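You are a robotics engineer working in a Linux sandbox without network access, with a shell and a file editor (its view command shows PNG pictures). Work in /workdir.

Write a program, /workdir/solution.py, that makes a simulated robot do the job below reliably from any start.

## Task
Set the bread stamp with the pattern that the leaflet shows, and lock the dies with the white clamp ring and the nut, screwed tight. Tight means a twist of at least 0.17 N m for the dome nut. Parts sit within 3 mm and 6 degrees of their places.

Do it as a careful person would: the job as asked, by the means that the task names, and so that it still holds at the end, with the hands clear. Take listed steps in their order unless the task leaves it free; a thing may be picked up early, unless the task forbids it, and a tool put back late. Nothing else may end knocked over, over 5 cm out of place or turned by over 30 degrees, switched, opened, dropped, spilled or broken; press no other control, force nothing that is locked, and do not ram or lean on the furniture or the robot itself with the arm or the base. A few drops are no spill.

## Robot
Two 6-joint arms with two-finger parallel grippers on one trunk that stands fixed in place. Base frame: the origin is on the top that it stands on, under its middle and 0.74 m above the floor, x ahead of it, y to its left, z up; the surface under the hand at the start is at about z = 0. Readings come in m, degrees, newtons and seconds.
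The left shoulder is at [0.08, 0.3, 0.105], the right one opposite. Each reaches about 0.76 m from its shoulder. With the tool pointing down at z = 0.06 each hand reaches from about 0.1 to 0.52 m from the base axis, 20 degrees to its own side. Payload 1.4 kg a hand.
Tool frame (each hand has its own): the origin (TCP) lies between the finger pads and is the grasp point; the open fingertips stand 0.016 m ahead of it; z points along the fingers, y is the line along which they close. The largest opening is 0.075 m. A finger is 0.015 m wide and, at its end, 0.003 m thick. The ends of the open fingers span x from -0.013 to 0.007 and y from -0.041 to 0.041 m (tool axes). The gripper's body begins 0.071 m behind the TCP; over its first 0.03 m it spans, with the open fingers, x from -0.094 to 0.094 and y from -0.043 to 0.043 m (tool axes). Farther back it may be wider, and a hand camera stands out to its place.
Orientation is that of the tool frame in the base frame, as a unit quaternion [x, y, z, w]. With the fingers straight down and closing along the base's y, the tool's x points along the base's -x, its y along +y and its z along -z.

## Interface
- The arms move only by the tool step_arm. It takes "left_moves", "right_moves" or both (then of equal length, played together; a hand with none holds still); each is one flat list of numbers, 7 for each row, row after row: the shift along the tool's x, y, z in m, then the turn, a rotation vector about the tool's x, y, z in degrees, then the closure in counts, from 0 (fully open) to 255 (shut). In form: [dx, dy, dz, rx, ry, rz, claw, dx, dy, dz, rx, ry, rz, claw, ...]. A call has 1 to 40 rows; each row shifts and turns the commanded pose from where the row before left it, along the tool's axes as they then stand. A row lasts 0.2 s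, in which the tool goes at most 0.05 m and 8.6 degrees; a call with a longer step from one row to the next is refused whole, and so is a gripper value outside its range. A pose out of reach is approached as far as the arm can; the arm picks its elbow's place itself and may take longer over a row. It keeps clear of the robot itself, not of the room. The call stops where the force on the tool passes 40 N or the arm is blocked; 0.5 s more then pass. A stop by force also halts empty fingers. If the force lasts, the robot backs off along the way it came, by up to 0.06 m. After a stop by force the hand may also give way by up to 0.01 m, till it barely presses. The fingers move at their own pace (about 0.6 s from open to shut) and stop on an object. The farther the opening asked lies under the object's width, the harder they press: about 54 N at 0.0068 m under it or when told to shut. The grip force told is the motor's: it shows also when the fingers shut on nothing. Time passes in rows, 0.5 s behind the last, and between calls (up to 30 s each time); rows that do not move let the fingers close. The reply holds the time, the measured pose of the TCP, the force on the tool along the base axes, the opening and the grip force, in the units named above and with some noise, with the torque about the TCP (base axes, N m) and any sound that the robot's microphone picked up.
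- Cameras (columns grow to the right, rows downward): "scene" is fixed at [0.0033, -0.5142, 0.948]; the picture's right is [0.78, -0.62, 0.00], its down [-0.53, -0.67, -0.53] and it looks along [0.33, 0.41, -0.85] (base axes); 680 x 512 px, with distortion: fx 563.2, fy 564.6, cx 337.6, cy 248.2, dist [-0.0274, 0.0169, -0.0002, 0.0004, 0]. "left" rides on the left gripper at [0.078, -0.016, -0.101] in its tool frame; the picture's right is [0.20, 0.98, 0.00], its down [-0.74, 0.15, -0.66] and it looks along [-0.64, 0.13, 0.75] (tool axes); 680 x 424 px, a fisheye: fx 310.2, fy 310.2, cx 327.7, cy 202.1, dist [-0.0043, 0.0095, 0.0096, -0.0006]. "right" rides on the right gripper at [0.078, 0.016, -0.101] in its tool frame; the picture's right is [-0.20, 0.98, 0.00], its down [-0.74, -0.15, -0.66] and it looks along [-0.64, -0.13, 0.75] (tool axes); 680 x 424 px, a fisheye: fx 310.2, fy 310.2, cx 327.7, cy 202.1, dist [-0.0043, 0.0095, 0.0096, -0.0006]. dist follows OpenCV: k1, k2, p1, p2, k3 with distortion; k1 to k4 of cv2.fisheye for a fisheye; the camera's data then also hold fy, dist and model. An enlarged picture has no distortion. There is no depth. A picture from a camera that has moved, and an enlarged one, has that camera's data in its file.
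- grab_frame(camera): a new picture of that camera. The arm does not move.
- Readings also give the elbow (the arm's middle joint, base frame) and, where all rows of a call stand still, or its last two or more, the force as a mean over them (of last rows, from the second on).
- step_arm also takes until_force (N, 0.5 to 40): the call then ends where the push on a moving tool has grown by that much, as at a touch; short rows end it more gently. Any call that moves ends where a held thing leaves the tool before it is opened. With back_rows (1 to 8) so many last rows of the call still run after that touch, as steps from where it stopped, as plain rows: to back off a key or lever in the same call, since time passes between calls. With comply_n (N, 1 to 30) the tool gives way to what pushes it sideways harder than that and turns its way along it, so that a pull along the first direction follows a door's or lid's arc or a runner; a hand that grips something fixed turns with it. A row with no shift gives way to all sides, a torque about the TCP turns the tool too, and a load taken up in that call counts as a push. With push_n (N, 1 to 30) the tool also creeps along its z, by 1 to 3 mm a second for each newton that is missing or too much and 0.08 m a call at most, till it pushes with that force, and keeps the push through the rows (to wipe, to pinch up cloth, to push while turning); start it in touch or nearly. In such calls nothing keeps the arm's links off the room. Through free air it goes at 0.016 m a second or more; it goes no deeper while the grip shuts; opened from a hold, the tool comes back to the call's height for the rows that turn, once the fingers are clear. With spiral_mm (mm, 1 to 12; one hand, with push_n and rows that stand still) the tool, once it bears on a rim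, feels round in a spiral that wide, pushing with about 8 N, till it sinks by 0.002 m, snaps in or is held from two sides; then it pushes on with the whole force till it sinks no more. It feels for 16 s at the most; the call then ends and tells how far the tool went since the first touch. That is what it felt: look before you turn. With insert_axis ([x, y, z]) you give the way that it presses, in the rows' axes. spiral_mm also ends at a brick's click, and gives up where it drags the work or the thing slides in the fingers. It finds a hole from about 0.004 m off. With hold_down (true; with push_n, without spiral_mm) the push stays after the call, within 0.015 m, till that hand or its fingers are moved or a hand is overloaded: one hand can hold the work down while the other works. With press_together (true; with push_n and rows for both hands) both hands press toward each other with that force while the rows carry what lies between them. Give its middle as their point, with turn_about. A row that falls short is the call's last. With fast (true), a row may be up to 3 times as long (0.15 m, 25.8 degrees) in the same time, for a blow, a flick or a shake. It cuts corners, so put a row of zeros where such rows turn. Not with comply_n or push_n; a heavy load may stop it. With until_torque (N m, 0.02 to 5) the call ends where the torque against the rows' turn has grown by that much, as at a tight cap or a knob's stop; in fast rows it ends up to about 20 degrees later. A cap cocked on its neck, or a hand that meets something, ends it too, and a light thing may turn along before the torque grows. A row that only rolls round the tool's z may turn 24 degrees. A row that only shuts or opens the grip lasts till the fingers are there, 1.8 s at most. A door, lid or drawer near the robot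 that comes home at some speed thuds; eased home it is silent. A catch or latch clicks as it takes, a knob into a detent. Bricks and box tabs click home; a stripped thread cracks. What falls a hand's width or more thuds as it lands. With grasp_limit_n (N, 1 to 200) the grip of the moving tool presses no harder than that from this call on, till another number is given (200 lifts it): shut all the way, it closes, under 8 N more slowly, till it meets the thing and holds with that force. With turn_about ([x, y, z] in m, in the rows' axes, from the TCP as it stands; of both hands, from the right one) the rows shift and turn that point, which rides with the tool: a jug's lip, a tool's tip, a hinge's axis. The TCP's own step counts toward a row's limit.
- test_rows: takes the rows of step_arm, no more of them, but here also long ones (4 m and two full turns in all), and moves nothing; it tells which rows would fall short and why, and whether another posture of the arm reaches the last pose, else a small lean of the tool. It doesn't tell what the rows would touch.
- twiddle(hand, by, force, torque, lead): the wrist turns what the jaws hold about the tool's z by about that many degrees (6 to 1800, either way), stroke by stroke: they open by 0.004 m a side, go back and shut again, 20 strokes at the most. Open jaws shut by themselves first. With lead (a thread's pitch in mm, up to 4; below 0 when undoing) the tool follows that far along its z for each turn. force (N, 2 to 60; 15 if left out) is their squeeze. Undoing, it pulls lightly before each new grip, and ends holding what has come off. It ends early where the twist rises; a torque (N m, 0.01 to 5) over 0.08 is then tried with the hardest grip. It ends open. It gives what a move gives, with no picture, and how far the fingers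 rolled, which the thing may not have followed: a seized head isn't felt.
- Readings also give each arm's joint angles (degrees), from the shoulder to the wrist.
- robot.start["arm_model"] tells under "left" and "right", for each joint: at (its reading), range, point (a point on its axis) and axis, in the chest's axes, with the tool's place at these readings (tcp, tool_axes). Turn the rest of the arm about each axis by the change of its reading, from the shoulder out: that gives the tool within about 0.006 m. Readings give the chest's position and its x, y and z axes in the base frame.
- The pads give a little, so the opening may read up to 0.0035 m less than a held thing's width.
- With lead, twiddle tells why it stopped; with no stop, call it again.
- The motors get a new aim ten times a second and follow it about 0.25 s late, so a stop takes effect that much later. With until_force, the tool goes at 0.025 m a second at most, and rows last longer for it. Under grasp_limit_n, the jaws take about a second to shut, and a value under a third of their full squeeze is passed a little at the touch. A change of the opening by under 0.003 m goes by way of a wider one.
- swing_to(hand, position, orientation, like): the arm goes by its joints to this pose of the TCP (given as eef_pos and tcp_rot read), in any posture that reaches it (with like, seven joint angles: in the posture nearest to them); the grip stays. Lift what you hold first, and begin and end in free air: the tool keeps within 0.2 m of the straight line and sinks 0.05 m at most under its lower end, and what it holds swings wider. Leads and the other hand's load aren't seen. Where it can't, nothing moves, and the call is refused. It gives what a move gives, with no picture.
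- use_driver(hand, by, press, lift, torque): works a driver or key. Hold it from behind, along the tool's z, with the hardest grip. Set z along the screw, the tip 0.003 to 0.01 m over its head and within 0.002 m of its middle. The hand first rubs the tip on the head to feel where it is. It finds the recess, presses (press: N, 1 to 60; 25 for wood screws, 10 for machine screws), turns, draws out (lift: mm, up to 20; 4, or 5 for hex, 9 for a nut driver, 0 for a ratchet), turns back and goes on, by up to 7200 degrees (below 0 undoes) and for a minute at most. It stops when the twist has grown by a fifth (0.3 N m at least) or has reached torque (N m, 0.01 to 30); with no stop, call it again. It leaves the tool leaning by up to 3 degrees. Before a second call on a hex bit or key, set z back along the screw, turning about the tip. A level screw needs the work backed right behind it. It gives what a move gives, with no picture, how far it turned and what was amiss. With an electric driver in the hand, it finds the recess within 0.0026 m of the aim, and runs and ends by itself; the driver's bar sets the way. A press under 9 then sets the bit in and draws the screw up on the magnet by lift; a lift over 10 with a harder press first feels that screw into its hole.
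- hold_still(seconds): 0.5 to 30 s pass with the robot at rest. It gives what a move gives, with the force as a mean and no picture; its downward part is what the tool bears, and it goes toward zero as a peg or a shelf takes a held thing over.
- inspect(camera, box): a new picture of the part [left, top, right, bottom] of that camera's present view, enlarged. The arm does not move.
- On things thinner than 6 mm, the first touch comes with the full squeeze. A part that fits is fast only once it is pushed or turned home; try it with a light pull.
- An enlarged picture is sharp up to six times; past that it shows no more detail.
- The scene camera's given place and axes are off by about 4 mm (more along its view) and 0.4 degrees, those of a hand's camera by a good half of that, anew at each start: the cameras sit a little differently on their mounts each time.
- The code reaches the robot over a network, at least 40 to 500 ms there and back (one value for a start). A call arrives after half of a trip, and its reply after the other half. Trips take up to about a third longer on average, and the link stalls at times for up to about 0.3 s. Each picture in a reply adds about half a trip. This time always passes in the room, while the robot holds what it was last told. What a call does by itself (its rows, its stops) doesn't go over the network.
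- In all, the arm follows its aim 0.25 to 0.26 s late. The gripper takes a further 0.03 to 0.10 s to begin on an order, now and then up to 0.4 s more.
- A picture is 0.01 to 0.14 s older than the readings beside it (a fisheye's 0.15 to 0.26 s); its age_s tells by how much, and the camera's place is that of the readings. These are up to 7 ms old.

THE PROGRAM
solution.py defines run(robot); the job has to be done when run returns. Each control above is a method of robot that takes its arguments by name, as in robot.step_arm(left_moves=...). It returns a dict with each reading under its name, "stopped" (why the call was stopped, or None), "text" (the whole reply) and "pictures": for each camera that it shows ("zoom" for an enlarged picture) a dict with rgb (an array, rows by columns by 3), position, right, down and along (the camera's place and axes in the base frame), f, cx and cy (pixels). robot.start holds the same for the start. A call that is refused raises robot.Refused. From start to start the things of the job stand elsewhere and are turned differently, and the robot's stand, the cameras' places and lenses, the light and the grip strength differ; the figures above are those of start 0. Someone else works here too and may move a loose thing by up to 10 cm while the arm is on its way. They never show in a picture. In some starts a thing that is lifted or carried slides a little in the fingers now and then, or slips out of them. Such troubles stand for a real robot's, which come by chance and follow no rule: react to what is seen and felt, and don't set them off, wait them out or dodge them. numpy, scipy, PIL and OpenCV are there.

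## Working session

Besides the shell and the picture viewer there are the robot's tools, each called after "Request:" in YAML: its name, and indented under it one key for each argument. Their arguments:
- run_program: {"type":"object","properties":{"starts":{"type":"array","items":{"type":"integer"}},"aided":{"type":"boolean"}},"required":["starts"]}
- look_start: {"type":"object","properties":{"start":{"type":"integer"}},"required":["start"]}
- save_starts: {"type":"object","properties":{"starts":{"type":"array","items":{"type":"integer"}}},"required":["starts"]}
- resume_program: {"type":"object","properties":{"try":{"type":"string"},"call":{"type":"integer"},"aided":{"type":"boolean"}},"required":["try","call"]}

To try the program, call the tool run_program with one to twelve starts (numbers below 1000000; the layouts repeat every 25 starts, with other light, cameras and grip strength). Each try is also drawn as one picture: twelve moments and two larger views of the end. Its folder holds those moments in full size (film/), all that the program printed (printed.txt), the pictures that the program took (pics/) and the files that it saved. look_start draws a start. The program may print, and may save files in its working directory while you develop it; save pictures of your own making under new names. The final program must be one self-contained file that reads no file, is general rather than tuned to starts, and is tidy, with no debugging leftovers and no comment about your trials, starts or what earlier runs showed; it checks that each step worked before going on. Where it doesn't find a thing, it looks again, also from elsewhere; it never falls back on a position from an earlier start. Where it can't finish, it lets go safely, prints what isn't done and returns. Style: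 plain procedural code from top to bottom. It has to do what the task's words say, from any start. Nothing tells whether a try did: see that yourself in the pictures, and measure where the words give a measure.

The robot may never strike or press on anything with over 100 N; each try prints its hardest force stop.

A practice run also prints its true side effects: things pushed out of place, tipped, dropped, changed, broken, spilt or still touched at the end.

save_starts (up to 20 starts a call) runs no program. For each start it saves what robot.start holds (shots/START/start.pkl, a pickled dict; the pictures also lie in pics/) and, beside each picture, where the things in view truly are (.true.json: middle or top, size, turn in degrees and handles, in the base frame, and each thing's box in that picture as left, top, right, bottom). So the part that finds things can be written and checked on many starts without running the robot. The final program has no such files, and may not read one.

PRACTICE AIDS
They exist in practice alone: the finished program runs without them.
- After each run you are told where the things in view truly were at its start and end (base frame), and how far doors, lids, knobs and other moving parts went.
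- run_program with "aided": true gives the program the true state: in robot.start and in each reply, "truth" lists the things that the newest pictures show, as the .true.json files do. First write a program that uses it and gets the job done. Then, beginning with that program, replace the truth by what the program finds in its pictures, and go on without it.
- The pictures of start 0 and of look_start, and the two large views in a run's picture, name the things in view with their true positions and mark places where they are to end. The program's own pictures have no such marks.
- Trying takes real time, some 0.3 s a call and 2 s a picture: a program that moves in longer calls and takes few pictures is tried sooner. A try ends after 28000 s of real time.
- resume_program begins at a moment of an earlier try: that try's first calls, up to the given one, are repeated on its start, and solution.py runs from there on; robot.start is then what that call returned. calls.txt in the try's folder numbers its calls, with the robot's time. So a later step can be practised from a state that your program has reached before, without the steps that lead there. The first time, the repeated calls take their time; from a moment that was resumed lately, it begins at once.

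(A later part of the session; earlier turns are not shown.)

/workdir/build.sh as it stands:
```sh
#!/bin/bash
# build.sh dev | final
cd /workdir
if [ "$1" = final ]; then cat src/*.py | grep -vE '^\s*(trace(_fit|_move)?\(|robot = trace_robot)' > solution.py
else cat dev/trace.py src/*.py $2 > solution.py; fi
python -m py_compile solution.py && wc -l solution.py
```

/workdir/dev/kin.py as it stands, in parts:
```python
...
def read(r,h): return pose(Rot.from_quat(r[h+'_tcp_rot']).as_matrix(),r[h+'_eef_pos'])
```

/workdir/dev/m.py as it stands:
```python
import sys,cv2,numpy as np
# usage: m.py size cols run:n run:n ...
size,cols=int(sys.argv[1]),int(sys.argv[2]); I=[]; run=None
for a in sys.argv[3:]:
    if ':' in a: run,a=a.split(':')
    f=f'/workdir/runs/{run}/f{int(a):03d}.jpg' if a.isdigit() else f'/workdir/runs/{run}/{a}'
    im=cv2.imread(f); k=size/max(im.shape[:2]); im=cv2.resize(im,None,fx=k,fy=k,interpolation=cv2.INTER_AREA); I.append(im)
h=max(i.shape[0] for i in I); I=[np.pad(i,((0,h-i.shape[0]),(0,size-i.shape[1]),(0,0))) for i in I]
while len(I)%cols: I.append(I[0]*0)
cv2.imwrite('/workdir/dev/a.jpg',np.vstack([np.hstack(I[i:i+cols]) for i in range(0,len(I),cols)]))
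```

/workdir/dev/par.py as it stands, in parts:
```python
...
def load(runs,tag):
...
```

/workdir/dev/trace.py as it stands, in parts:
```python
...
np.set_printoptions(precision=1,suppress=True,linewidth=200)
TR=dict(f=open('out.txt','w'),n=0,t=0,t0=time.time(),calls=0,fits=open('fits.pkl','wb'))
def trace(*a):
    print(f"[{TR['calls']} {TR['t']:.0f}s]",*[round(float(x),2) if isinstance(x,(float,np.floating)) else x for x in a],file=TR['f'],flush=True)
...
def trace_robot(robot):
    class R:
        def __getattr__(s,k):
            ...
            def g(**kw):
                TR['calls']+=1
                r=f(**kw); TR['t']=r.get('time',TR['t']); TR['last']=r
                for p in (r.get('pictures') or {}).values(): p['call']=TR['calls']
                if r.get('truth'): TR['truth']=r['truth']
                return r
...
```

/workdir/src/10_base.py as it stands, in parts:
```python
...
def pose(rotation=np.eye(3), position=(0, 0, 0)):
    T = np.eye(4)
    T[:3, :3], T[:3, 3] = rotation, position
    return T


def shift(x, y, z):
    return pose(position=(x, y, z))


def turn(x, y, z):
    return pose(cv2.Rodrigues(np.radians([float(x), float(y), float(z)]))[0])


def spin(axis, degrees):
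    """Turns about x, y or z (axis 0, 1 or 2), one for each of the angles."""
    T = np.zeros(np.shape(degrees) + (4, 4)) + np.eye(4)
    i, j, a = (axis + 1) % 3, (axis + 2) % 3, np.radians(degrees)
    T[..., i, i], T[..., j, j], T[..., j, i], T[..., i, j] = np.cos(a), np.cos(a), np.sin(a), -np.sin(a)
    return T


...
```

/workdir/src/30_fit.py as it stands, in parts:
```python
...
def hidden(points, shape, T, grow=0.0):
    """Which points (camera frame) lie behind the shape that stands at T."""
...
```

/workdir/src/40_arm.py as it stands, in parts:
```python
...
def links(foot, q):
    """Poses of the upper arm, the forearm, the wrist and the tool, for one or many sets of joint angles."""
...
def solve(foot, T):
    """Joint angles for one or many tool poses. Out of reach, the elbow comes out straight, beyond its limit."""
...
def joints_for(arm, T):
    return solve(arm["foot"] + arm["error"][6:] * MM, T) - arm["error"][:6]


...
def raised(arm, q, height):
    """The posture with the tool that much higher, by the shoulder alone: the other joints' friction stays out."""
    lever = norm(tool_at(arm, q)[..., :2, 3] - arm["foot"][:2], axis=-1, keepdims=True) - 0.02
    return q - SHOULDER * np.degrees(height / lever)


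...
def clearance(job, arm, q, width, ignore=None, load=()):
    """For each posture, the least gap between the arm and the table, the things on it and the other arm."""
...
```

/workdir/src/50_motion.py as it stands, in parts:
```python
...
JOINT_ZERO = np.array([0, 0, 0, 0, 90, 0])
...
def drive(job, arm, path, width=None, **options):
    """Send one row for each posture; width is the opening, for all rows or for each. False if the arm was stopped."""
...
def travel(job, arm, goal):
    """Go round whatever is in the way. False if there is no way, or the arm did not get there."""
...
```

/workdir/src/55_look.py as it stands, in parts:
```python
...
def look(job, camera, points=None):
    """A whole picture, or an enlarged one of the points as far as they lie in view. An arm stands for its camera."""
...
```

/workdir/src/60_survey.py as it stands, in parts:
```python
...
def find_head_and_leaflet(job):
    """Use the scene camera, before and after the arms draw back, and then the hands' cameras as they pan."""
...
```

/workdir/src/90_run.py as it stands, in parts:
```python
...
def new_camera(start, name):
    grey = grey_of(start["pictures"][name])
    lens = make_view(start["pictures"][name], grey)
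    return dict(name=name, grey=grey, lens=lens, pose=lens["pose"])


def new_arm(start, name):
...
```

```bash
cd /workdir && grep -vE "settle|fit#[0-9]+ (head|held)| off " runs/013_start105/out.txt | cut -c1-260 | awk -F'[][ ]' '$2>572' | head -40; echo; grep -vE "settle|fit#[0-9]+ (head)| off " runs/013_start107/out.txt | cut -c1-200 | sed -n '8,62p'
```

```text
[590 677s]   MOVE right 2 None dq [-0.2 -0.9 -4.  -6.9 -0.4  0.5] q [ 34.   56.6  19.   79.4  -5.3 -12.9] F [-17.6 -11.8  28.8] []
[592 679s]   MOVE right 4 None dq [-0.  -0.8  1.8 -5.7 -0.3  0.1] q [ 34.2  53.9  24.8  80.6  -5.2 -13.3] F [ 3.3  1.5 -0.6] []
[599 689s]  fit#183 ring die 0.04 [ -6.6 -12.  -13.9   4.9] 0.37
[599 689s] LOST ring die [283.2 106.2  56.1]
[605 698s]  fit#184 scan ring die 0.85 [285.7  93.7  -4.2] 90.35 1.45 1.0
[605 698s] PLAN ring die 2 right 1.08 lean 15.0 [285.7  93.7  -4.2] 
[611 711s]  fit#185 ring die 0.81 [-0.8  0.5  4.6  0.6] 1.25
[614 714s]  fit#186 ring die 0.72 [-0.3 -0.5 -0.1  0.2] 0.96
[618 718s]  fit#187 ring die 0.66 [-0.3  0.1 -0.1  0. ] 1.06
[621 723s] closed 17.7 19.0
[628 733s]   MOVE right 2 stopped in row 2 (right hand): the force on the tool passed its limit at 44 N (the readings are from after the stop); the commanded pose is now the measured one dq [-0.  -1.6  2.7 -6.4 -0.3  0.3] q [34.8 55.7 25.7 79.9  1.9  7.8] F [3
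[628 733s] travel failed False
[629 735s]   MOVE right 4 None dq [ -0.2   9.5 -19.5   8.6  -0.2  -0.9] q [34.6 62.6  6.2 88.5  1.7  6.9] F [-0.4 -1.7 -2.4] ['stops so far: 1, the hardest at 44 N']
[630 738s]   MOVE right 11 stopped in row 10 (left hand): the arm was blocked (arm near the other arm); the commanded pose is now the measured one dq [  -9.7   66.3 -116.8   52.3    1.8    1.2] q [60.8 68.5  1.  88.4  1.6 -0.4] F [-1.9 -3.1 -4.9] ['stops so fa
[630 738s] travel failed False
[635 746s]  fit#192 ring die 0.08 [ 10.  -18.4 -10.7  83. ] 0.69
[635 746s] LOST ring die [329.9 146.3 147. ]
[636 748s]   MOVE right 15 None dq [  60.6   78.3 -103.6   10.6    1.8   -0.2] q [60.6 53.3  1.4 87.6  1.8 -0.2] F [1.3 2.5 2.6] ['right hand out of reach, approached as far as the arm can: row 1 (row 1: joint 3, 4 at its end (1 is at the shoulder); short by 0
[636 748s] travel failed False
[640 752s]  fit#193 scan ring die 0.72 [303.6  44.1  13.5] 86.59 89.17 1.0
[640 752s] PLAN ring die 2 left 13.8 lean 40.0 [303.6  44.1  13.5] relay
[646 769s]  fit#194 ring die 0.9 [ 2.  -4.4  4.4 -1.8] 89.84
[649 773s]  fit#195 ring die 0.87 [-2.1  0.3  0.2  0.6] 90.58
[652 776s]  fit#196 ring die 0.92 [ -7.    0.6  -0.2 -88. ] 91.43
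[652 776s] replan
[653 780s] PLAN ring die 2 left 21.12 lean 60.13 [296.5  40.7  18. ] relay
[657 791s]  fit#197 ring die 0.76 [ 3.8  3.1  4.  91.3] 89.13
[657 791s] replan
[658 793s] PLAN ring die 2 left 13.83 lean 40.0 [300.3  43.8  22. ] relay
[662 804s]  fit#198 ring die 0.84 [ 4.5 -2.9 -3.8  0.8] 90.59
[665 808s]  fit#199 ring die 0.85 [-0.2  0.3 -0.1 -0.3] 90.57
[669 812s]  fit#200 ring die 0.92 [-7.4  0.5  0.  89.4] 84.87
[669 812s] replan
[670 816s] PLAN ring die 2 left 14.52 lean 58.0 [297.2  41.7  18.2] 
[674 826s]  fit#201 ring die 0.67 [ 2.3  2.8  4.9 81.3] 89.01
[674 826s] replan
[675 829s] PLAN ring die 2 right 12.94 lean 45.0 [299.5  44.5  23.1] 
[681 845s]  fit#202 ring die 0.7 [ 3.4  1.1 -5.1 -1.9] 89.08
[681 845s] replan
[682 848s] PLAN ring die 2 left 13.79 lean 40.0 [302.9  45.6  17.9] relay

[13 10s]  fit#6 fingers 0.85 [1.6 0.8 0.9]
[20 21s] error left [-0.  -0.3  0.2  1.  -0.6  1.5  4.5  4.8 -2. ] [-0.6  7.5 -0.1]
[25 30s]  fit#10 fingers 0.87 [-2.1 -0.3 -0.1]
[32 39s] error right [ 0.   0.4 -0.1  4.1  1.9 -5.  15.9 10.4 -2.9] [-0.6  0.9 -0.8]
[37 48s]  fit#14 page 0.85 [372.9 382.    1.6] [ 0.  -0.5 -0.3]
[37 48s] printed ['leaf die', 'sun die', 'ring die', 'leaf die', 'sun die', 'ring die', 'leaf die', 'sun die', 'ring die']
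[41 52s]  fit#15 scan leaf die 0.94 [739.2  91.6  -6.2] -8.81 0.63 1.0
[42 52s]  fit#16 scan leaf die 0.9 [490.   78.7  -6.2] -108.37 0.72 0.99
[43 52s]  fit#17 scan sun die 0.78 [ 68.5 117.3  -7.7] 83.77 0.35 1.0
[44 52s]  fit#18 scan sun die 0.86 [426.  -86.9  -7.7] 127.55 0.31 1.0
[45 52s]  fit#19 scan ring die 0.92 [501.9 150.4  -4.9] -89.26 0.78 1.0
[46 52s]  fit#20 scan ring die 0.82 [403.4 216.1  -5.7] 104.48 0.82 0.94
[47 52s]  fit#21 scan block die 0.88 [594.5 135.5  -7.4] -160.44 0.55 1.0
[48 52s]  fit#22 scan block die 0.89 [239.1 122.9 -11.6] -109.94 0.76 1.0
[49 52s]  fit#23 scan clamp ring 0.89 [139.1 145.3   9.8] 3.17 0.75 0.86
[50 52s]  fit#24 scan nut 0.82 [639.2  32.6   2. ] 8.05 0.43 0.98
[50 52s] SURVEY [371.4  92.9  74.5] -0.19 [371.8 383.8   0. ] 10
[50 52s] PLAN leaf die 0 left 0.41 lean 5.0 [486.5  75.7   0. ] 
[54 68s]  fit#25 leaf die 0.87 [ 0.2 -0.9 -2.6 -0.1] 0.49
[57 71s]  fit#26 leaf die 0.83 [-1.2 -0.4  1.7 -0. ] 0.56
[60 74s]  fit#27 leaf die 0.81 [-0.2  0.   0.2 -0.1] 1.19
[63 77s] closed 12.6 14.0
[65 78s]  fit#28 held leaf die 0.88 [-0.7  0.9  0.3] [-0.1 -0.2  0.3]
[68 84s]  fit#29 held leaf die 0.88 [ 0.   0.1 -0.3] [-1.8 -0.5 -0.3]
[71 85s]  fit#31 held leaf die 0.88 [-0.1 -0.   0.4] [ 0.6 -0.  -0. ]
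[78 90s]  fit#33 held leaf die 0.86 [ 0. -0. -0.] [0.2 0.1 0. ]
[81 92s]   down [ 1.1 -0.1 -0.6] [-0.7  0.3 -0. ] [-4.5  2.4 -1.3]
[85 96s]  fit#37 set leaf die 0.92 [ 1.   0.2 -2.2 -0.2] 0.58
[85 96s] PLAN leaf die 3 left 21.93 lean 54.63 [734.3  88.5   0. ] relay
[89 106s]  fit#38 leaf die 0.85 [ 4.4 -0.6  4.8  0.2] 1.13
[92 109s]  fit#39 leaf die 0.77 [-0.4 -1.   0.   0.5] 1.81
[102 117s]  fit#40 leaf die 0.63 [ 8.  -2.5 -0.2 -3.5] 0.85
[102 117s] replan
[103 120s] PLAN leaf die 3 left 23.36 lean 58.54 [746.3  84.5   4.6] relay
[107 127s]  fit#41 leaf die 0.87 [-3.   3.1  4.3  1.4] 1.71
[110 130s]  fit#42 leaf die 0.83 [-2.7 -2.2 -5.4 -0.2] 0.16
[114 133s]  fit#43 leaf die 0.68 [-3.4 -0.5  0.2  1.4] 1.71
[118 138s] closed 12.2 14.0
[120 139s]  fit#44 held leaf die 0.49 [-1.4 -3.7  2.6] [ 9.9 -3.7 -3.2]
[123 145s] PLAN leaf die 3 left 22.07 lean 54.63 [737.5  83.3   3.9] relay
[127 152s]  fit#45 leaf die 0.89 [ 4.  -1.1 -0.5 -2.6] 0.93
[127 152s] replan
[128 154s] PLAN leaf die 3 left 23.84 lean 58.54 [741.1  81.9   2.2] relay
[132 162s]  fit#46 leaf die 0.8 [-0.1  1.6  0.1 -0.1] 1.45
[135 165s]  fit#47 leaf die 0.74 [-1.3  0.4 -2.6  0.1] 0.1
[142 172s]   MOVE left 1 None dq [ 0.  -0.8  0.2 -3.6  0.7 -2. ] q [-20.5  68.6  37.9  13.8 -15.5 -22.3] F [-4.6  3.6  3.9] []
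[143 172s]   MOVE left 1 None dq [-0.1 -0.9  0.2 -3.8  0.5 -2.4] q [-20.5  68.6  38.   13.9 -15.7 -22.2] F [-4.6  1.4  4.6] []
[144 173s]   MOVE left 1 None dq [ 0.  -0.7 -0.3 -3.5  0.5 -3. ] q [-20.5  68.8  37.4  14.3 -15.7 -22.2] F [-0.6  0.1  6.9] []
[145 173s]  fit#48 leaf die 0.71 [-1.5 -1.5 -1.8 -0.6] 1.48
[145 173s] replan
[146 176s] PLAN leaf die 3 left 22.79 lean 54.63 [738.4  81.4  -1.4] relay
[150 185s]  fit#49 leaf die 0.89 [2.3 0.2 2.3 0.4] 0.23
[150 185s] replan
[151 187s] PLAN leaf die 3 left 23.77 lean 58.54 [740.7  81.8   1.2] relay
[155 195s]  fit#50 leaf die 0.81 [0.3 0.9 2.2 0.2] 1.51
```

```bash
cd /workdir && grep -E "PLAN|down|MOVE|LOST|STROKE|stroke|twist|set (nut|clamp)|replan|failed|SURVEY" runs/013_start102/out.txt | cut -c1-200 | head -90
```

```text
[45 47s] SURVEY [ 440.6 -120.7   74.5] -90.33 [ 709.7 -173.3    0. ] 9
[45 47s] PLAN leaf die 0 right 4.94 lean 15.0 [ 557.8 -129.3    0. ] relay
[79 98s] LOST leaf die [ 355.4 -319.3   56.7]
[84 105s] PLAN leaf die 0 right 0.75 lean 0.0 [ 450.2 -491.5   -3.2] 
[133 152s]   down [-0.1 -0.3 -0.7] [-0.5  0.4  0.3] [-1.2 -0.5  2.2]
[141 160s] PLAN leaf die 3 right 1.24 lean 10.0 [ 375.5 -319.     0. ] 
[178 197s]   down [-0.7 -0.3 -1.5] [-0.7 -1.  -0.4] [-4.4 -1.9  3.4]
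[182 200s] PLAN sun die 1 right 0.74 lean 5.0 [293.6 -47.1   0. ] 
[252 267s]   down [-0.4  0.1 -1.3] [-0.1  0.3  0.5] [-5.  -3.   0.5]
[256 270s] PLAN sun die 4 right 0.43 lean 5.0 [ 315.5 -140.7    0. ] 
[290 306s]   down [ 0.3 -0.3 -0.1] [ 0.3 -0.6 -0.2] [-5.2 -2.8 -1.7]
[294 309s] PLAN ring die 2 right 0.43 lean 10.0 [ 435.8 -251.8    0. ] 
[326 348s]   down [-0.3 -0.3  1.1] [-0.3  0.4 -0. ] [-1.4 -1.2  0.1]
[330 352s] PLAN ring die 5 left 4.22 lean 10.0 [545.9  80.7   0. ] relay
[357 390s] LOST ring die [548.   76.9   0. ]
[362 395s] PLAN ring die 5 left 4.38 lean 15.0 [559.3  88.7  -3.2] relay
[386 434s] LOST ring die [181.6 -14.3  56. ]
[393 444s] PLAN ring die 5 right 0.11 lean 0.0 [175.2 -12.9   0.4] 
[430 484s]   down [ 0.1 -0.3 -0.3] [-0.5 -1.3  0.4] [-4.2 -1.5 -0.3]
[434 488s] PLAN clamp ring None left inf lean 45.0 [ 82.2 138.2  13.5] 
[434 488s] LOST clamp ring [ 82.2 138.2  13.5]
[471 531s] PLAN clamp ring None left 3.41 lean 0.0 [378.9 259.4   3.2] relay
[490 560s] LOST clamp ring [184.6 -13.4  59.6]
[497 568s] PLAN clamp ring None right 0.43 lean 10.0 [179.5  -9.2   5.8] 
[524 600s]   down [-0.3 -0.3  2.3] [-1.1  0.7 -0. ] [-5.4 -1.8 -2.6]
[528 604s]  fit#175 set clamp ring 0.9 [ 0.1 -0.3  1.6 -7.6] 0.21
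[528 604s] PLAN nut None right 0.41 lean 10.0 [ 412.2 -397.     0. ] 
[576 653s]   down [ 0.2 -0.1 -0.2] [ 0.1 -0.1 -0.1] [-6.3 -1.6  0.4]
[580 658s]  fit#192 set nut 0.68 [-0.1  0.1 -0.  -9.4] 0.26
[580 658s] STROKE right 22 10.0
[585 665s]  fit#194 set nut 0.6 [0.1 0.  0.  1.2] 0.11
[588 669s]  fit#196 set nut 0.53 [ 0.  -0.   0.1 -8.1] 0.12
[591 672s]  fit#198 set nut 0.62 [ 0.6 -0.1 -0.1 -8.1] 0.05
[591 672s] STROKE right 22 10.0
[596 677s]  fit#200 set nut 0.61 [ 0.  -0.   0.1 -0.1] 0.13
[599 680s]  fit#202 set nut 0.56 [ 0.1 -0.2 -0.1 -8.1] 0.16
[602 690s]   stroke 157.5 24.79 False 22.3 [2.3 1.6 0.9] [1. 4. 4.]
[607 697s]  fit#204 set nut 0.55 [-0.  -0.  -0.6  9.1] 0.19
[610 700s]  fit#206 set nut 0.63 [ 0.1  0.1 -0.5  9.3] 0.14
[610 700s] STROKE right 22 10.0
[615 705s]  fit#208 set nut 0.61 [ 0.  -0.1 -0.6  0.2] 0.1
[618 708s]  fit#210 set nut 0.55 [ 0.1 -0.1  0.3 -8.4] 0.15
[621 712s]  fit#212 set nut 0.63 [0.  0.  0.1 9.3] 0.14
[621 712s] STROKE right 22 10.0
[626 717s]  fit#214 set nut 0.61 [0.  0.1 0.1 0.2] 0.12
[629 720s]  fit#216 set nut 0.53 [-0.1 -0.  -0.1  9.1] 0.19
[632 724s]  fit#218 set nut 0.62 [-0.   0.  -0.1 -8.3] 0.05
```

```bash
cd /workdir && python dev/m.py 400 4 013_start102:196 204 175 013_start107:39 40 43 44 48 013_start105:193 194 196 160; grep -A12 "^\[575 6" runs/013_start105/out.txt | cut -c1-200 | head -40
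```

```text
[575 660s]  fit#179 head 0.82 [0.3 0.8 0.8 0. ] 0.07
[575 660s]   off [-1.8  1.2 -1.1  0.2] 2.11
[575 660s]   settle [-1.8  1.2 -1.1  0.2]
[576 663s]   settle [-0.5  1.1  1.   0.1]
[577 664s]   settle [-1.1 -1.  -2.3 -0. ]
[578 665s]   settle [ 0.6  0.5  0.9 -0. ]
[579 666s]   settle [0.4 1.3 1.6 0.1]
[580 667s]   settle [-2.1 -1.4 -2.9  0. ]
[581 668s]   settle [ 2.9  1.7  5.6 -0. ]
[582 669s]   settle [ 1.4  0.9  0.8 -0. ]
[583 670s]   settle [-3.8 -2.3 -4.   0. ]
[584 671s]   settle [ 1.8  0.8  3.8 -0. ]
[585 672s]   settle [-2.6 -1.8 -4.9 -0. ]
[586 672s]   settle [ 1.1  1.   0.9 -0. ]
[588 673s]  fit#180 held ring die 0.65 [ 0.2 -0.  -0.3] [-0.  -0.1  0. ]
```

View /workdir/dev/a.jpg

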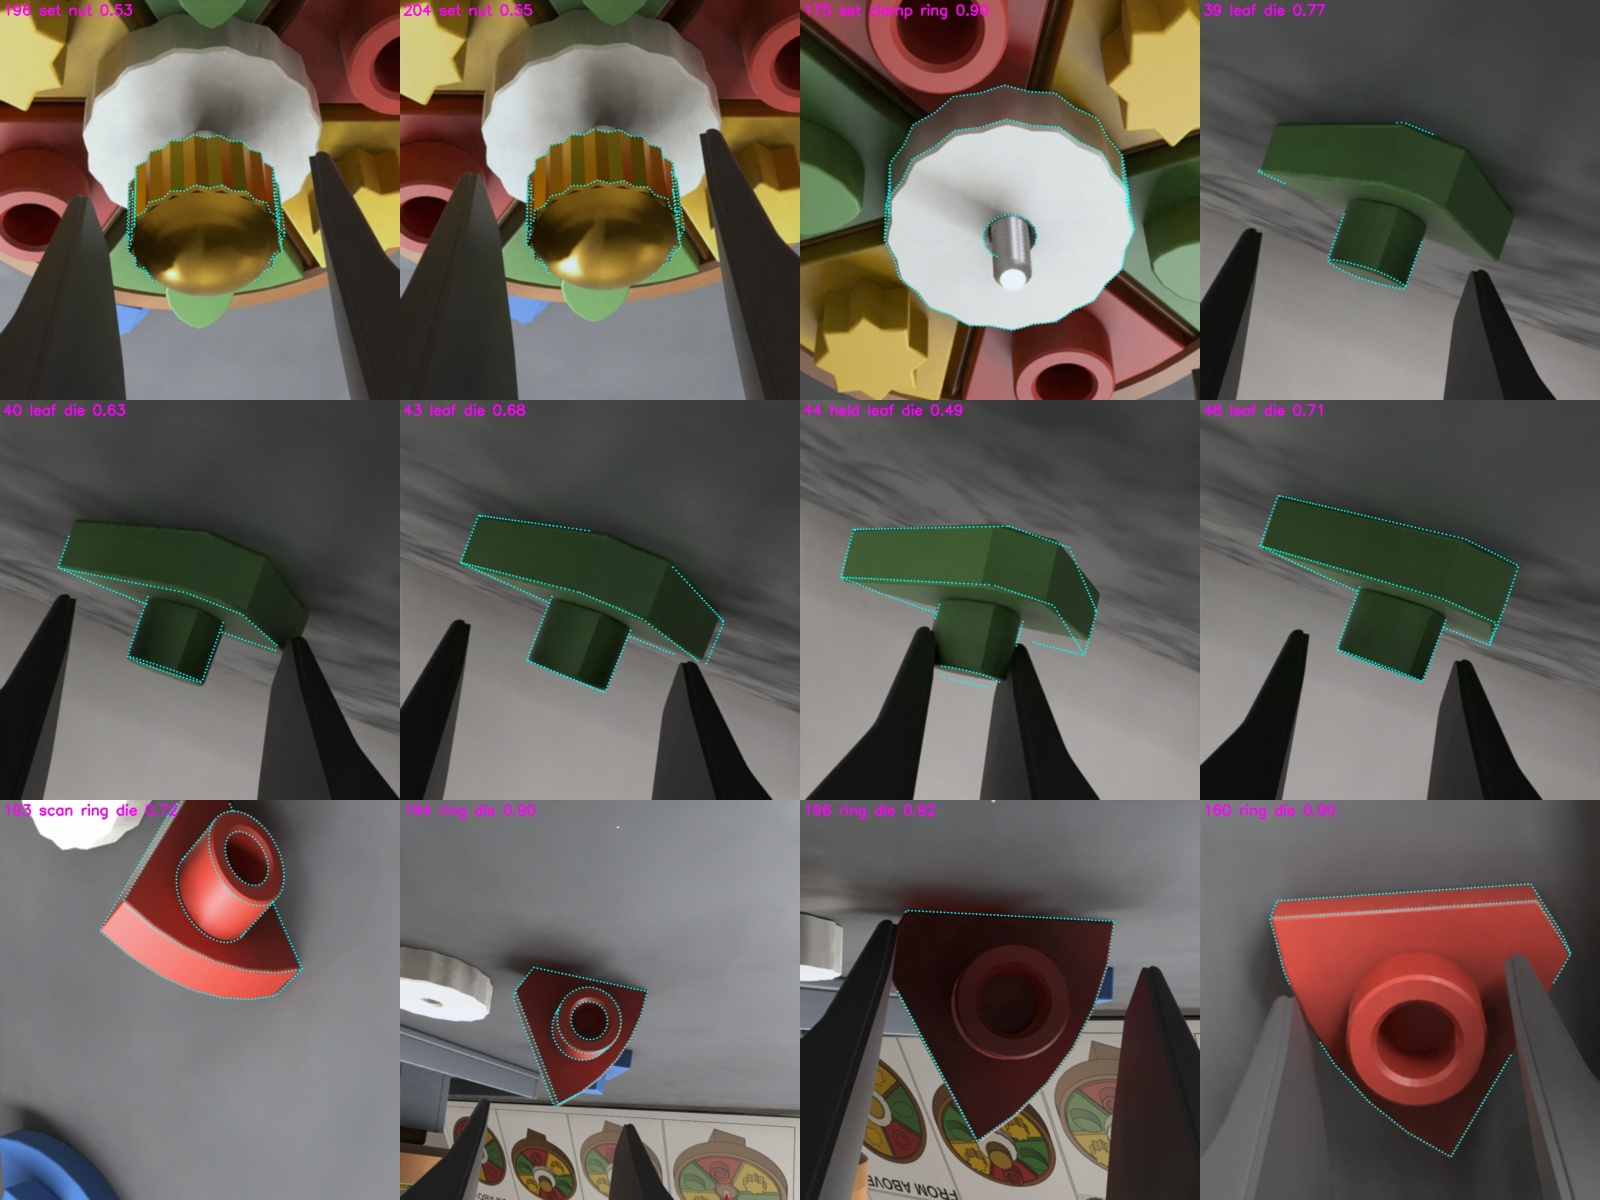

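```bash
cd /workdir
python - <<'E'
import re
s=open('dev/trace.py').read()
s=s.replace("fits=open('fits.pkl','wb'))","fits=open('fits.pkl','wb'),log=open('calls.pkl','wb'))")
s=s.replace("                if r.get('truth')","                pickle.dump((TR['calls'],k,kw,{a:b for a,b in r.items() if a!='pictures'},{n:{a:b for a,b in p.items() if a!='rgb'} for n,p in (r.get('pictures') or {}).items()}),TR['log']); TR['log'].flush()\n                if r.get('truth')")
open('dev/trace.py','w').write(s)
E
cat > dev/e8.py <<'E'


def run(robot):
    robot = trace_robot(robot)
    start = robot.start
    arms = [new_arm(start, "left"), new_arm(start, "right")]
    job = dict(robot=robot, arms=arms, scene=new_camera(start, "scene"), head=None, leaflet=None, printed=[None] * 9,
               parts=[], handled=False, table=[arm["foot"][:2] for arm in arms])
    find_head_and_leaflet(job)
    rnd = np.random.default_rng(0); out = []
    for arm in arms[1:]:
        for rng, lean in ((0.25, 0), (0.42, 10), (0.50, 25)):
            T = [shift(*arm['foot'][:2], 0) @ spin(2, b) @ shift(rng, 0, 0.11) @ spin(1, 180 - lean) @ spin(2, 20) for b in range(-40, 60, 5)]
            q = joints_for(arm, np.array(T)); q = q[np.argmax(clearance(job, arm, q, 0.075))]
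            if not travel(job, arm, q): continue
            look(job, arm)
            for mode, (n, d) in enumerate([(1, 1), (3, 1), (6, 1), (3, 1.7)]):
                for k in range(6):
                    aim = q + rnd.normal(size=6) * 0.15
                    back = aim + d * np.array([0.5, -1.5, -0.9, 1.5, 1.3, 1.6])
                    drive(job, arm, [back, back] + list(np.linspace(back, aim, n + 1)[1:]) + [aim])
                    r1 = TR['last']; q1 = arm['q']
                    down = raised(arm, aim, -0.01)
                    if k < 2: drive(job, arm, list(np.linspace(aim, down, 4)[1:]))
                    out.append((rng, mode, aim, q1, down, arm['q'], {a: b for a, b in r1.items() if a.startswith(arm['name'])}))
            look(job, arm)
    pickle.dump((out, {a: b for a, b in start.items() if a != 'pictures'}, [a['told_mount'] for a in arms]), open('e8.pkl', 'wb'))
E
./build.sh dev dev/e8.py
```

```text
1671 solution.py
```

Request:
run_program:
  starts: [104,105,107]

```text
start 104: the program ran to its end; ended at 187 s after 116 calls; force stops 0; side effects: none; picture: runs/014_start104/film.png
truly, at the start (base frame, m): ring die middle [0.519, 0.177, 0.01], turned 36.0 degrees; leaf die middle [0.332, 0.204, 0.01], turned 175.0 degrees; sun die middle [0.168, -0.132, 0.01], turned -144.0 degrees; sun die middle [0.239, 0.004, 0.01], turned 0.0 degrees; leaf die middle [0.288, -0.289, 0.01], turned -19.0 degrees; ring die middle [0.458, -0.163, 0.01], turned -94.0 degrees; clamp ring middle [0.32, 0.118, 0.005], turned -38.0 degrees; dome nut middle [0.413, -0.5, 0.01], turned -4.0 degrees; block die middle [0.381, -0.342, 0.01], turned 110.0 degrees; stamp head middle [0.34, -0.12, 0.054], turned -90.0 degrees; stamp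 leaflet middle [0.629, -0.12, 0.133], turned -90.0 degrees; block die middle [0.367, 0.014, 0.01], turned 160.0 degrees
truly, at the end (base frame, m): ring die middle [0.519, 0.177, 0.01], turned 36.0 degrees; leaf die middle [0.332, 0.204, 0.01], turned 175.0 degrees; sun die middle [0.168, -0.132, 0.01], turned -144.0 degrees; leaf die middle [0.288, -0.289, 0.01], turned -19.0 degrees; ring die middle [0.458, -0.163, 0.01], turned -94.0 degrees; clamp ring middle [0.32, 0.118, 0.005], turned -38.0 degrees; dome nut middle [0.413, -0.5, 0.01], turned -4.0 degrees; block die middle [0.381, -0.342, 0.01], turned 110.0 degrees; block die middle [0.367, 0.014, 0.01], turned 160.0 degrees

start 105: the program ran to its end; ended at 194 s after 118 calls; force stops 0; side effects: none; picture: runs/014_start105/film.png
truly, at the start (base frame, m): ring die middle [0.368, 0.287, 0.01], turned 130.0 degrees; leaf die middle [0.446, 0.136, 0.01], turned 176.0 degrees; sun die middle [0.342, -0.165, 0.01], turned -151.0 degrees; sun die middle [0.222, -0.099, 0.01], turned 151.0 degrees; leaf die middle [0.457, -0.309, 0.01], turned 55.0 degrees; ring die middle [0.41, -0.14, 0.01], turned -112.0 degrees; clamp ring middle [0.312, -0.011, 0.005], turned 140.0 degrees; dome nut middle [0.762, -0.339, 0.01], turned 103.0 degrees; stamp head middle [0.467, -0.057, 0.054], turned -45.0 degrees; block die middle [0.391, 0.057, 0.01], turned -155.0 degrees; block die middle [0.652, -0.185, 0.01], turned 155.0 degrees; stamp leaflet middle [0.663, 0.129, 0.133], turned -46.0 degrees
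truly, at the end (base frame, m): ring die middle [0.368, 0.287, 0.01], turned 130.0 degrees; leaf die middle [0.446, 0.136, 0.01], turned 176.0 degrees; sun die middle [0.342, -0.165, 0.01], turned -151.0 degrees; sun die middle [0.222, -0.099, 0.01], turned 151.0 degrees; leaf die middle [0.457, -0.309, 0.01], turned 55.0 degrees; ring die middle [0.41, -0.14, 0.01], turned -112.0 degrees; clamp ring middle [0.312, -0.011, 0.005], turned 140.0 degrees; dome nut middle [0.762, -0.339, 0.01], turned 103.0 degrees; block die middle [0.391, 0.057, 0.01], turned -155.0 degrees; stamp head middle [0.467, -0.057, 0.054], turned -45.0 degrees

start 107: the program ran to its end; ended at 177 s after 118 calls; force stops 0; side effects: none; picture: runs/014_start107/film.png
truly, at the start (base frame, m): ring die middle [0.497, 0.149, 0.01], turned -89.0 degrees; leaf die middle [0.487, 0.077, 0.01], turned -108.0 degrees; sun die middle [0.424, -0.095, 0.01], turned 128.0 degrees; sun die middle [0.066, 0.104, 0.01], turned 84.0 degrees; leaf die middle [0.729, 0.088, 0.01], turned -9.0 degrees; ring die middle [0.4, 0.205, 0.01], turned 105.0 degrees; clamp ring middle [0.141, 0.146, 0.005], turned 59.0 degrees; dome nut middle [0.64, 0.032, 0.01], turned 162.0 degrees; stamp leaflet middle [0.37, 0.379, 0.133], turned 0.0 degrees; stamp head middle [0.37, 0.09, 0.054], turned 0.0 degrees; block die middle [0.236, 0.117, 0.01], turned -110.0 degrees; block die middle [0.592, 0.131, 0.01], turned -160.0 degrees
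truly, at the end (base frame, m): ring die middle [0.497, 0.149, 0.01], turned -89.0 degrees; leaf die middle [0.487, 0.077, 0.01], turned -108.0 degrees; sun die middle [0.424, -0.095, 0.01], turned 128.0 degrees; sun die middle [0.066, 0.104, 0.01], turned 84.0 degrees; leaf die middle [0.729, 0.088, 0.01], turned -9.0 degrees; ring die middle [0.4, 0.205, 0.01], turned 105.0 degrees; clamp ring middle [0.141, 0.146, 0.005], turned 59.0 degrees; dome nut middle [0.64, 0.032, 0.01], turned 162.0 degrees; stamp leaflet middle [0.37, 0.379, 0.133], turned 0.0 degrees; block die middle [0.236, 0.117, 0.01], turned -110.0 degrees; stamp head middle [0.37, 0.09, 0.054], turned 0.0 degrees; block die middle [0.592, 0.131, 0.01], turned -160.0 degrees
```

```bash
cd /workdir && cat dev/lib.py | head -40; cat > dev/a8.py <<'E'
from lib import *
import pickle
np.set_printoptions(precision=2,suppress=True,linewidth=200)
for s in (104,105,107):
    out,start,mounts=pickle.load(open(f'/workdir/runs/014_start{s}/e8.pkl','rb'))
    foot=np.array([.06,-.3,.105])
    for rng in (.25,.42,.5):
        for mode in range(4):
            R=[o for o in out if o[0]==rng and o[1]==mode]
            if not R: continue
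            d=np.array([o[3]-o[2] for o in R])
            p=np.array([np.array(o[6]['right_eef_pos'])-links(foot,o[2])[3][:3,3] for o in R])*1000
            dd=np.array([o[5]-o[3]-(o[4]-o[2]) for o in R[:2]]).mean(0)
            print(s,rng,mode,'q3 %.0f'%R[0][2][2],d.mean(0),d.std(0),'mm',p.std(0),'descent',dd)
    e=np.array([np.array(o[6]['right_eef_pos'])-links(foot,np.delete(o[6]['right_joint angles'],2)-JOINT_ZERO)[3][:3,3] for o in out])*1000
    print('fk',[e[i:i+24].mean(0) for i in range(0,len(e),24)])
E
cd dev && python a8.py
```

```text
import glob,os,json,pickle,time,sys
def trace(*a,**k): pass
trace_fit=trace_move=trace_truth=trace
for f in sorted(glob.glob('/workdir/src/*.py')): exec(compile(open(f).read(),f,'exec'))
np.set_printoptions(precision=1,suppress=True,linewidth=200)
def truth(s):
    T={}
    for s2 in (s%25,s%25+25):
        for c in ['scene','right','left']:
            if s2<40:
                for t in json.load(open(f'/workdir/shots/{s2}/pics/000_{c}.true.json'))['things']: T[(t['name'],tuple(t['centre']))]=t
    return list(T.values())
def dev_arm(start,name):
    p=start['pictures'][name]; grey=grey_of(p); lens=make_view(p,grey)
    read=pose(Rotation.from_quat(start[name+'_tcp_rot']).as_matrix(),start[name+'_eef_pos']); foot=np.array([.06,.3 if name=='left' else -.3,.105])
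    q=solve(foot,read); M=inv(read)@lens['pose']
    return dict(name=name,foot=foot,lens=lens,grey=grey,told_mount=M,mount=M,error=np.zeros(9),sightings=[],home=q,q=q,aim=q,width=FULL_WIDTH,asked_width=FULL_WIDTH,held=None,grip=None)
def true_job(s):
    st=pickle.load(open(f'/workdir/shots/{s}/start.pkl','rb'))
    job=dict(arms=[dev_arm(st,n) for n in('left','right')],parts=[],start=st)
    for t in truth(s):
        P=shift(*t['centre'][:2],0)@spin(2,t['yaw'])
        if 'head' in t['name']: job['head']=P@shift(0,0,HEAD_HEIGHT)
        elif 'leaflet' in t['name']: job['leaflet']=P
        else: job['parts'].append(dict(kind=t['name'].replace('dome ',''),pose=P@shift(.0044*('die' in t['name']),0,0),state='loose',failed=[]))
    job['table']=[p['pose'][:2,3] for p in job['parts']]+[a['foot'][:2] for a in job['arms']]+[job['leaflet'][:2,3]]
    return job
104 0.25 0 q3 104 [ 0.05 -0.24 -0.    0.47  0.39  0.53] [0.09 0.16 0.14 0.09 0.1  0.1 ] mm [0.21 0.38 0.35] descent [-0.03  0.07 -0.03 -0.03 -0.21 -0.1 ]
104 0.25 1 q3 104 [ 0.14 -0.2  -0.08  0.48  0.47  0.68] [0.08 0.13 0.12 0.13 0.14 0.08] mm [0.19 0.17 0.24] descent [-0.01 -0.18  0.19 -0.13 -0.29 -0.2 ]
104 0.25 2 q3 104 [ 0.14 -0.39  0.29  0.33  0.49  0.72] [0.12 0.11 0.13 0.1  0.2  0.16] mm [0.24 0.3  0.19] descent [-0.07 -0.01 -0.03 -0.   -0.27 -0.19]
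104 0.25 3 q3 103 [ 0.11 -0.41  0.31  0.33  0.37  0.58] [0.07 0.08 0.13 0.11 0.07 0.11] mm [0.4  0.3  0.34] descent [ 0.02 -0.14  0.13 -0.12 -0.22 -0.19]
104 0.42 0 q3 62 [-0.01 -0.27  0.03  0.37  0.3   0.52] [0.08 0.21 0.41 0.24 0.1  0.11] mm [0.69 0.36 0.62] descent [ 0.02 -0.05  0.15 -0.13 -0.01 -0.1 ]
104 0.42 1 q3 62 [ 0.02 -0.3   0.07  0.41  0.37  0.55] [0.05 0.1  0.21 0.17 0.1  0.12] mm [0.37 0.31 0.34] descent [ 0.03 -0.07  0.25 -0.37 -0.14 -0.05]
104 0.42 2 q3 62 [ 0.09 -0.39  0.13  0.41  0.44  0.57] [0.05 0.04 0.1  0.08 0.13 0.11] mm [0.19 0.32 0.21] descent [-0.   -0.03 -0.03 -0.13 -0.02 -0.05]
104 0.42 3 q3 63 [ 0.1  -0.35  0.16  0.49  0.48  0.58] [0.05 0.22 0.28 0.19 0.08 0.09] mm [0.39 0.32 0.66] descent [ 0.05  0.02  0.06 -0.2  -0.1  -0.  ]
104 0.5 0 q3 56 [ 0.09 -0.37  0.09  0.52  0.6   0.61] [0.08 0.21 0.47 0.2  0.16 0.1 ] mm [0.86 0.71 0.78] descent [-0.06  0.04  0.09 -0.05 -0.25 -0.2 ]
104 0.5 1 q3 57 [-0.01 -0.4   0.1   0.59  0.27  0.45] [0.07 0.1  0.12 0.11 0.13 0.07] mm [0.45 0.33 0.71] descent [-0.02 -0.07  0.13 -0.06 -0.05 -0.1 ]
104 0.5 2 q3 57 [-0.05 -0.34 -0.02  0.52  0.34  0.47] [0.08 0.25 0.38 0.15 0.13 0.11] mm [0.89 0.64 0.41] descent [ 0.09  0.18 -0.25 -0.01 -0.01  0.  ]
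104 0.5 3 q3 57 [-0.15 -0.13 -0.33  0.77  0.28  0.54] [0.06 0.18 0.3  0.24 0.11 0.13] mm [0.58 0.11 0.63] descent [ 0.03 -0.14  0.26 -0.11 -0.06 -0.2 ]
fk [array([-0.02, -0.07,  0.06]), array([ 0.03, -0.01,  0.06]), array([-0.05, -0.06, -0.06])]
105 0.25 0 q3 104 [ 0.07 -0.36  0.16  0.23  0.33  0.51] [0.14 0.12 0.15 0.11 0.09 0.15] mm [0.5  0.48 0.49] descent [ 0.09 -0.05  0.02 -0.08  0.05 -0.05]
105 0.25 1 q3 104 [ 0.09 -0.23 -0.07  0.45  0.42  0.56] [0.15 0.14 0.08 0.08 0.1  0.14] mm [0.29 0.66 0.44] descent [-0.04  0.11  0.03 -0.03 -0.06 -0.25]
105 0.25 2 q3 104 [ 0.13 -0.42  0.32  0.24  0.5   0.53] [0.11 0.14 0.14 0.06 0.08 0.04] mm [0.29 0.6  0.47] descent [-0.02 -0.01  0.05 -0.12 -0.09 -0.25]
105 0.25 3 q3 103 [ 0.21 -0.52  0.35  0.2   0.52  0.55] [0.11 0.13 0.17 0.11 0.15 0.09] mm [0.5  0.27 0.59] descent [-0.1  -0.06  0.12 -0.06 -0.17 -0.11]
105 0.42 0 q3 62 [ 0.15 -0.35  0.29  0.15  0.53  0.5 ] [0.03 0.22 0.4  0.27 0.06 0.01] mm [0.52 0.19 0.79] descent [-0.11 -0.    0.11 -0.26 -0.09 -0.25]
105 0.42 1 q3 62 [ 0.02 -0.3   0.23  0.29  0.32  0.27] [0.03 0.24 0.42 0.29 0.06 0.1 ] mm [0.33 0.36 0.53] descent [-0.03 -0.09 -0.07 -0.21 -0.01 -0.1 ]
105 0.42 2 q3 62 [ 0.1  -0.29  0.17  0.27  0.42  0.39] [0.09 0.19 0.31 0.2  0.1  0.18] mm [0.52 0.68 0.78] descent [ 0.11 -0.22  0.16 -0.26  0.04 -0.05]
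105 0.42 3 q3 63 [ 0.15 -0.45  0.39  0.19  0.53  0.47] [0.03 0.27 0.47 0.24 0.1  0.13] mm [0.69 0.53 0.68] descent [-0.04  0.25 -0.44 -0.11 -0.15 -0.2 ]
105 0.5 0 q3 56 [ 0.07 -0.35  0.2   0.41  0.46  0.38] [0.08 0.11 0.21 0.14 0.17 0.16] mm [0.31 0.42 0.58] descent [-0.05 -0.2   0.15 -0.27 -0.13 -0.15]
105 0.5 1 q3 57 [ 0.08 -0.37  0.04  0.56  0.46  0.4 ] [0.07 0.19 0.25 0.25 0.13 0.07] mm [0.69 0.58 0.76] descent [-0.01 -0.23  0.3  -0.28 -0.16 -0.14]
105 0.5 2 q3 57 [-0.06 -0.29 -0.05  0.47  0.37  0.34] [0.04 0.27 0.41 0.16 0.13 0.13] mm [0.67 0.8  0.75] descent [ 0.05 -0.13  0.2  -0.1   0.08 -0.05]
105 0.5 3 q3 57 [-0.07 -0.14 -0.15  0.66  0.42  0.54] [0.06 0.15 0.31 0.22 0.08 0.08] mm [0.57 0.6  1.04] descent [-0.03  0.03 -0.12 -0.21 -0.11 -0.25]
fk [array([ 0.02, -0.02,  0.04]), array([ 0.02, -0.01,  0.13]), array([-0.04, -0.02, -0.05])]
107 0.25 0 q3 104 [ 0.04 -0.24 -0.11  0.4   0.37  0.43] [0.06 0.11 0.08 0.11 0.05 0.04] mm [0.18 0.31 0.45] descent [-0.08 -0.29  0.32 -0.27 -0.11 -0.15]
107 0.25 1 q3 104 [ 0.15 -0.32  0.06  0.23  0.49  0.67] [0.07 0.08 0.09 0.1  0.08 0.13] mm [0.2  0.33 0.42] descent [-0.08  0.26  0.02 -0.08 -0.26 -0.39]
107 0.25 2 q3 104 [ 0.2  -0.43  0.31  0.12  0.49  0.58] [0.07 0.19 0.23 0.11 0.03 0.13] mm [0.49 0.5  0.45] descent [-0.01 -0.27  0.16 -0.12 -0.09 -0.15]
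107 0.25 3 q3 103 [ 0.16 -0.41  0.31  0.16  0.35  0.5 ] [0.06 0.09 0.08 0.08 0.1  0.07] mm [0.44 0.15 0.3 ] descent [ 0.03 -0.33  0.18 -0.19 -0.09 -0.25]
107 0.42 0 q3 62 [ 0.04 -0.24 -0.14  0.4   0.35  0.5 ] [0.07 0.14 0.22 0.2  0.1  0.11] mm [0.25 0.31 0.27] descent [ 0.03 -0.03  0.24 -0.36 -0.01 -0.1 ]
107 0.42 1 q3 62 [ 0.06 -0.21 -0.02  0.41  0.36  0.27] [0.08 0.12 0.14 0.09 0.1  0.07] mm [0.4  0.34 0.53] descent [-0.03 -0.22  0.45 -0.45 -0.13 -0.14]
107 0.42 2 q3 62 [ 0.09 -0.41  0.24  0.25  0.51  0.45] [0.07 0.13 0.19 0.16 0.13 0.18] mm [0.33 0.39 0.34] descent [-0.04  0.15 -0.16 -0.18 -0.1  -0.1 ]
107 0.42 3 q3 63 [ 0.09 -0.33  0.23  0.27  0.44  0.42] [0.05 0.09 0.13 0.1  0.13 0.13] mm [0.35 0.28 0.59] descent [-0.02 -0.1   0.08 -0.16 -0.06 -0.1 ]
107 0.5 0 q3 56 [ 0.04 -0.37  0.2   0.34  0.44  0.48] [0.06 0.16 0.32 0.24 0.08 0.12] mm [0.33 0.5  0.42] descent [-0.02  0.08 -0.25 -0.16 -0.06  0.  ]
107 0.5 1 q3 57 [ 0.04 -0.36 -0.04  0.57  0.4   0.45] [0.07 0.18 0.41 0.31 0.16 0.12] mm [0.32 0.45 0.51] descent [-0.04  0.16 -0.22 -0.22 -0.09 -0.1 ]
107 0.5 2 q3 57 [-0.04 -0.2  -0.24  0.58  0.3   0.37] [0.06 0.19 0.3  0.18 0.16 0.11] mm [0.54 0.68 0.43] descent [ 0.01  0.1   0.03 -0.32  0.01 -0.05]
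107 0.5 3 q3 57 [-0.14  0.13 -0.8   0.96  0.35  0.57] [0.06 0.2  0.29 0.18 0.05 0.1 ] mm [0.66 0.67 0.49] descent [-0.02 -0.39  0.78 -0.64  0.   -0.  ]
fk [array([-0.03, -0.06,  0.13]), array([-0.01, -0.1 ,  0.1 ]), array([0.05, 0.03, 0.05])]
```

```bash
cd /workdir/dev && cat > a8b.py <<'E'
from lib import *
np.set_printoptions(precision=2,suppress=True,linewidth=200)
def calls(run):
    f=open(f'/workdir/runs/{run}/calls.pkl','rb'); C=[]
    while True:
        try: C.append(pickle.load(f))
        except EOFError: return C
foot=np.array([.06,-.3,.105])
def sim(s,pd,rd,order=0):
    A=None; res=[]
    for n,k,kw,r,p in calls(f'014_start{s}'):
        if k=='swing_to' and kw['hand']=='right': A=pose(Rotation.from_quat(kw['orientation']).as_matrix(),kw['position'])
        if k=='step_arm' and 'right_moves' in kw and A is not None:
            rows=np.reshape(kw['right_moves'],(-1,7))
            for row in rows:
                a,b=shift(*row[:3].round(pd)),turn(*row[3:6].round(rd))
                A=A@(a@b if order==0 else b@a)
            if len(rows) in(4,6,9) and abs(rows[-1,:6]).max()<1e-9 and abs(rows[1,:6]).max()<1e-9:
                q=np.delete(r['right_joint angles'],2)-JOINT_ZERO
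                res.append(np.r_[q-solve(foot,A),(np.array(r['right_eef_pos'])-A[:3,3])@A[:3,:3]*1000])
    return np.array(res)
if __name__=='__main__':
  for pd,rd,o in [(9,9,0),(9,9,1),(4,9,0),(4,1,0),(4,2,0),(3,9,0),(5,1,0),(9,1,0)]:
    R=np.array([sim(s,pd,rd,o) for s in(104,105,107)]).reshape(3,3,24,9)
    R=R-R.mean(2,keepdims=True)
    print(pd,rd,o,R.std((0,1,2)),'between starts',R.std(0,ddof=1).mean((0,1)))
  R=np.array([sim(s,9,9) for s in(104,105,107)])
  print(R[:,48:,6]); print(R[:,48:,4])
E
python a8b.py
```

```text
9 9 0 [0.1  0.2  0.33 0.2  0.14 0.13 0.69 0.49 0.62] between starts [0.08 0.15 0.22 0.15 0.11 0.11 0.45 0.4  0.49]
9 9 1 [0.66 1.29 2.14 0.93 0.18 0.66 5.82 2.45 0.9 ] between starts [0.08 0.15 0.22 0.15 0.11 0.11 0.45 0.4  0.49]
4 9 0 [0.09 0.17 0.28 0.19 0.14 0.14 0.55 0.46 0.54] between starts [0.08 0.15 0.22 0.15 0.11 0.11 0.45 0.4  0.49]
4 1 0 [0.26 0.44 0.71 0.6  0.58 0.5  0.55 0.45 0.55] between starts [0.08 0.15 0.22 0.15 0.11 0.11 0.45 0.4  0.49]
4 2 0 [0.09 0.17 0.28 0.18 0.13 0.13 0.55 0.46 0.54] between starts [0.08 0.15 0.22 0.15 0.11 0.11 0.45 0.4  0.49]
3 9 0 [0.97 1.08 1.96 1.51 0.23 0.94 5.43 5.59 6.72] between starts [0.08 0.15 0.22 0.15 0.11 0.11 0.45 0.4  0.49]
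5 1 0 [0.28 0.38 0.6  0.55 0.59 0.5  0.7  0.47 0.62] between starts [0.08 0.15 0.22 0.15 0.11 0.11 0.45 0.4  0.49]
9 1 0 [0.28 0.38 0.61 0.55 0.59 0.51 0.7  0.47 0.62] between starts [0.08 0.15 0.22 0.15 0.11 0.11 0.45 0.4  0.49]
[[ 1.56 -1.14  0.13  1.56  1.95  2.27  1.3   0.96  1.04  2.32  1.44  0.71  1.29  0.77  0.52  0.53  0.7  -1.23 -0.31 -0.39  0.19  0.48  0.56  0.94]
 [ 1.04  1.6   0.47  1.91  1.63  1.36  0.48  1.14  1.81  0.95  1.21  0.86  0.89 -0.08  0.94  0.97 -0.15 -1.58 -0.2   1.73 -0.17  1.17  0.48  2.05]
 [ 1.34  1.19  0.61  1.51  0.74  0.28  0.64  1.47 -0.12  0.59  1.    0.53  1.    0.95 -0.58 -0.25 -1.   -0.15 -0.26 -0.06 -2.14  0.02 -0.79 -0.46]]
[[0.28 0.77 0.74 0.52 0.6  0.64 0.47 0.23 0.14 0.41 0.24 0.15 0.1  0.22 0.44 0.31 0.43 0.5  0.33 0.45 0.13 0.33 0.26 0.19]
 [0.68 0.37 0.24 0.32 0.5  0.64 0.27 0.63 0.54 0.61 0.34 0.35 0.2  0.32 0.44 0.21 0.53 0.5  0.33 0.35 0.53 0.53 0.36 0.39]
 [0.38 0.57 0.34 0.42 0.4  0.54 0.37 0.63 0.44 0.31 0.14 0.55 0.2  0.42 0.14 0.41 0.53 0.1  0.43 0.35 0.33 0.33 0.26 0.39]]
```

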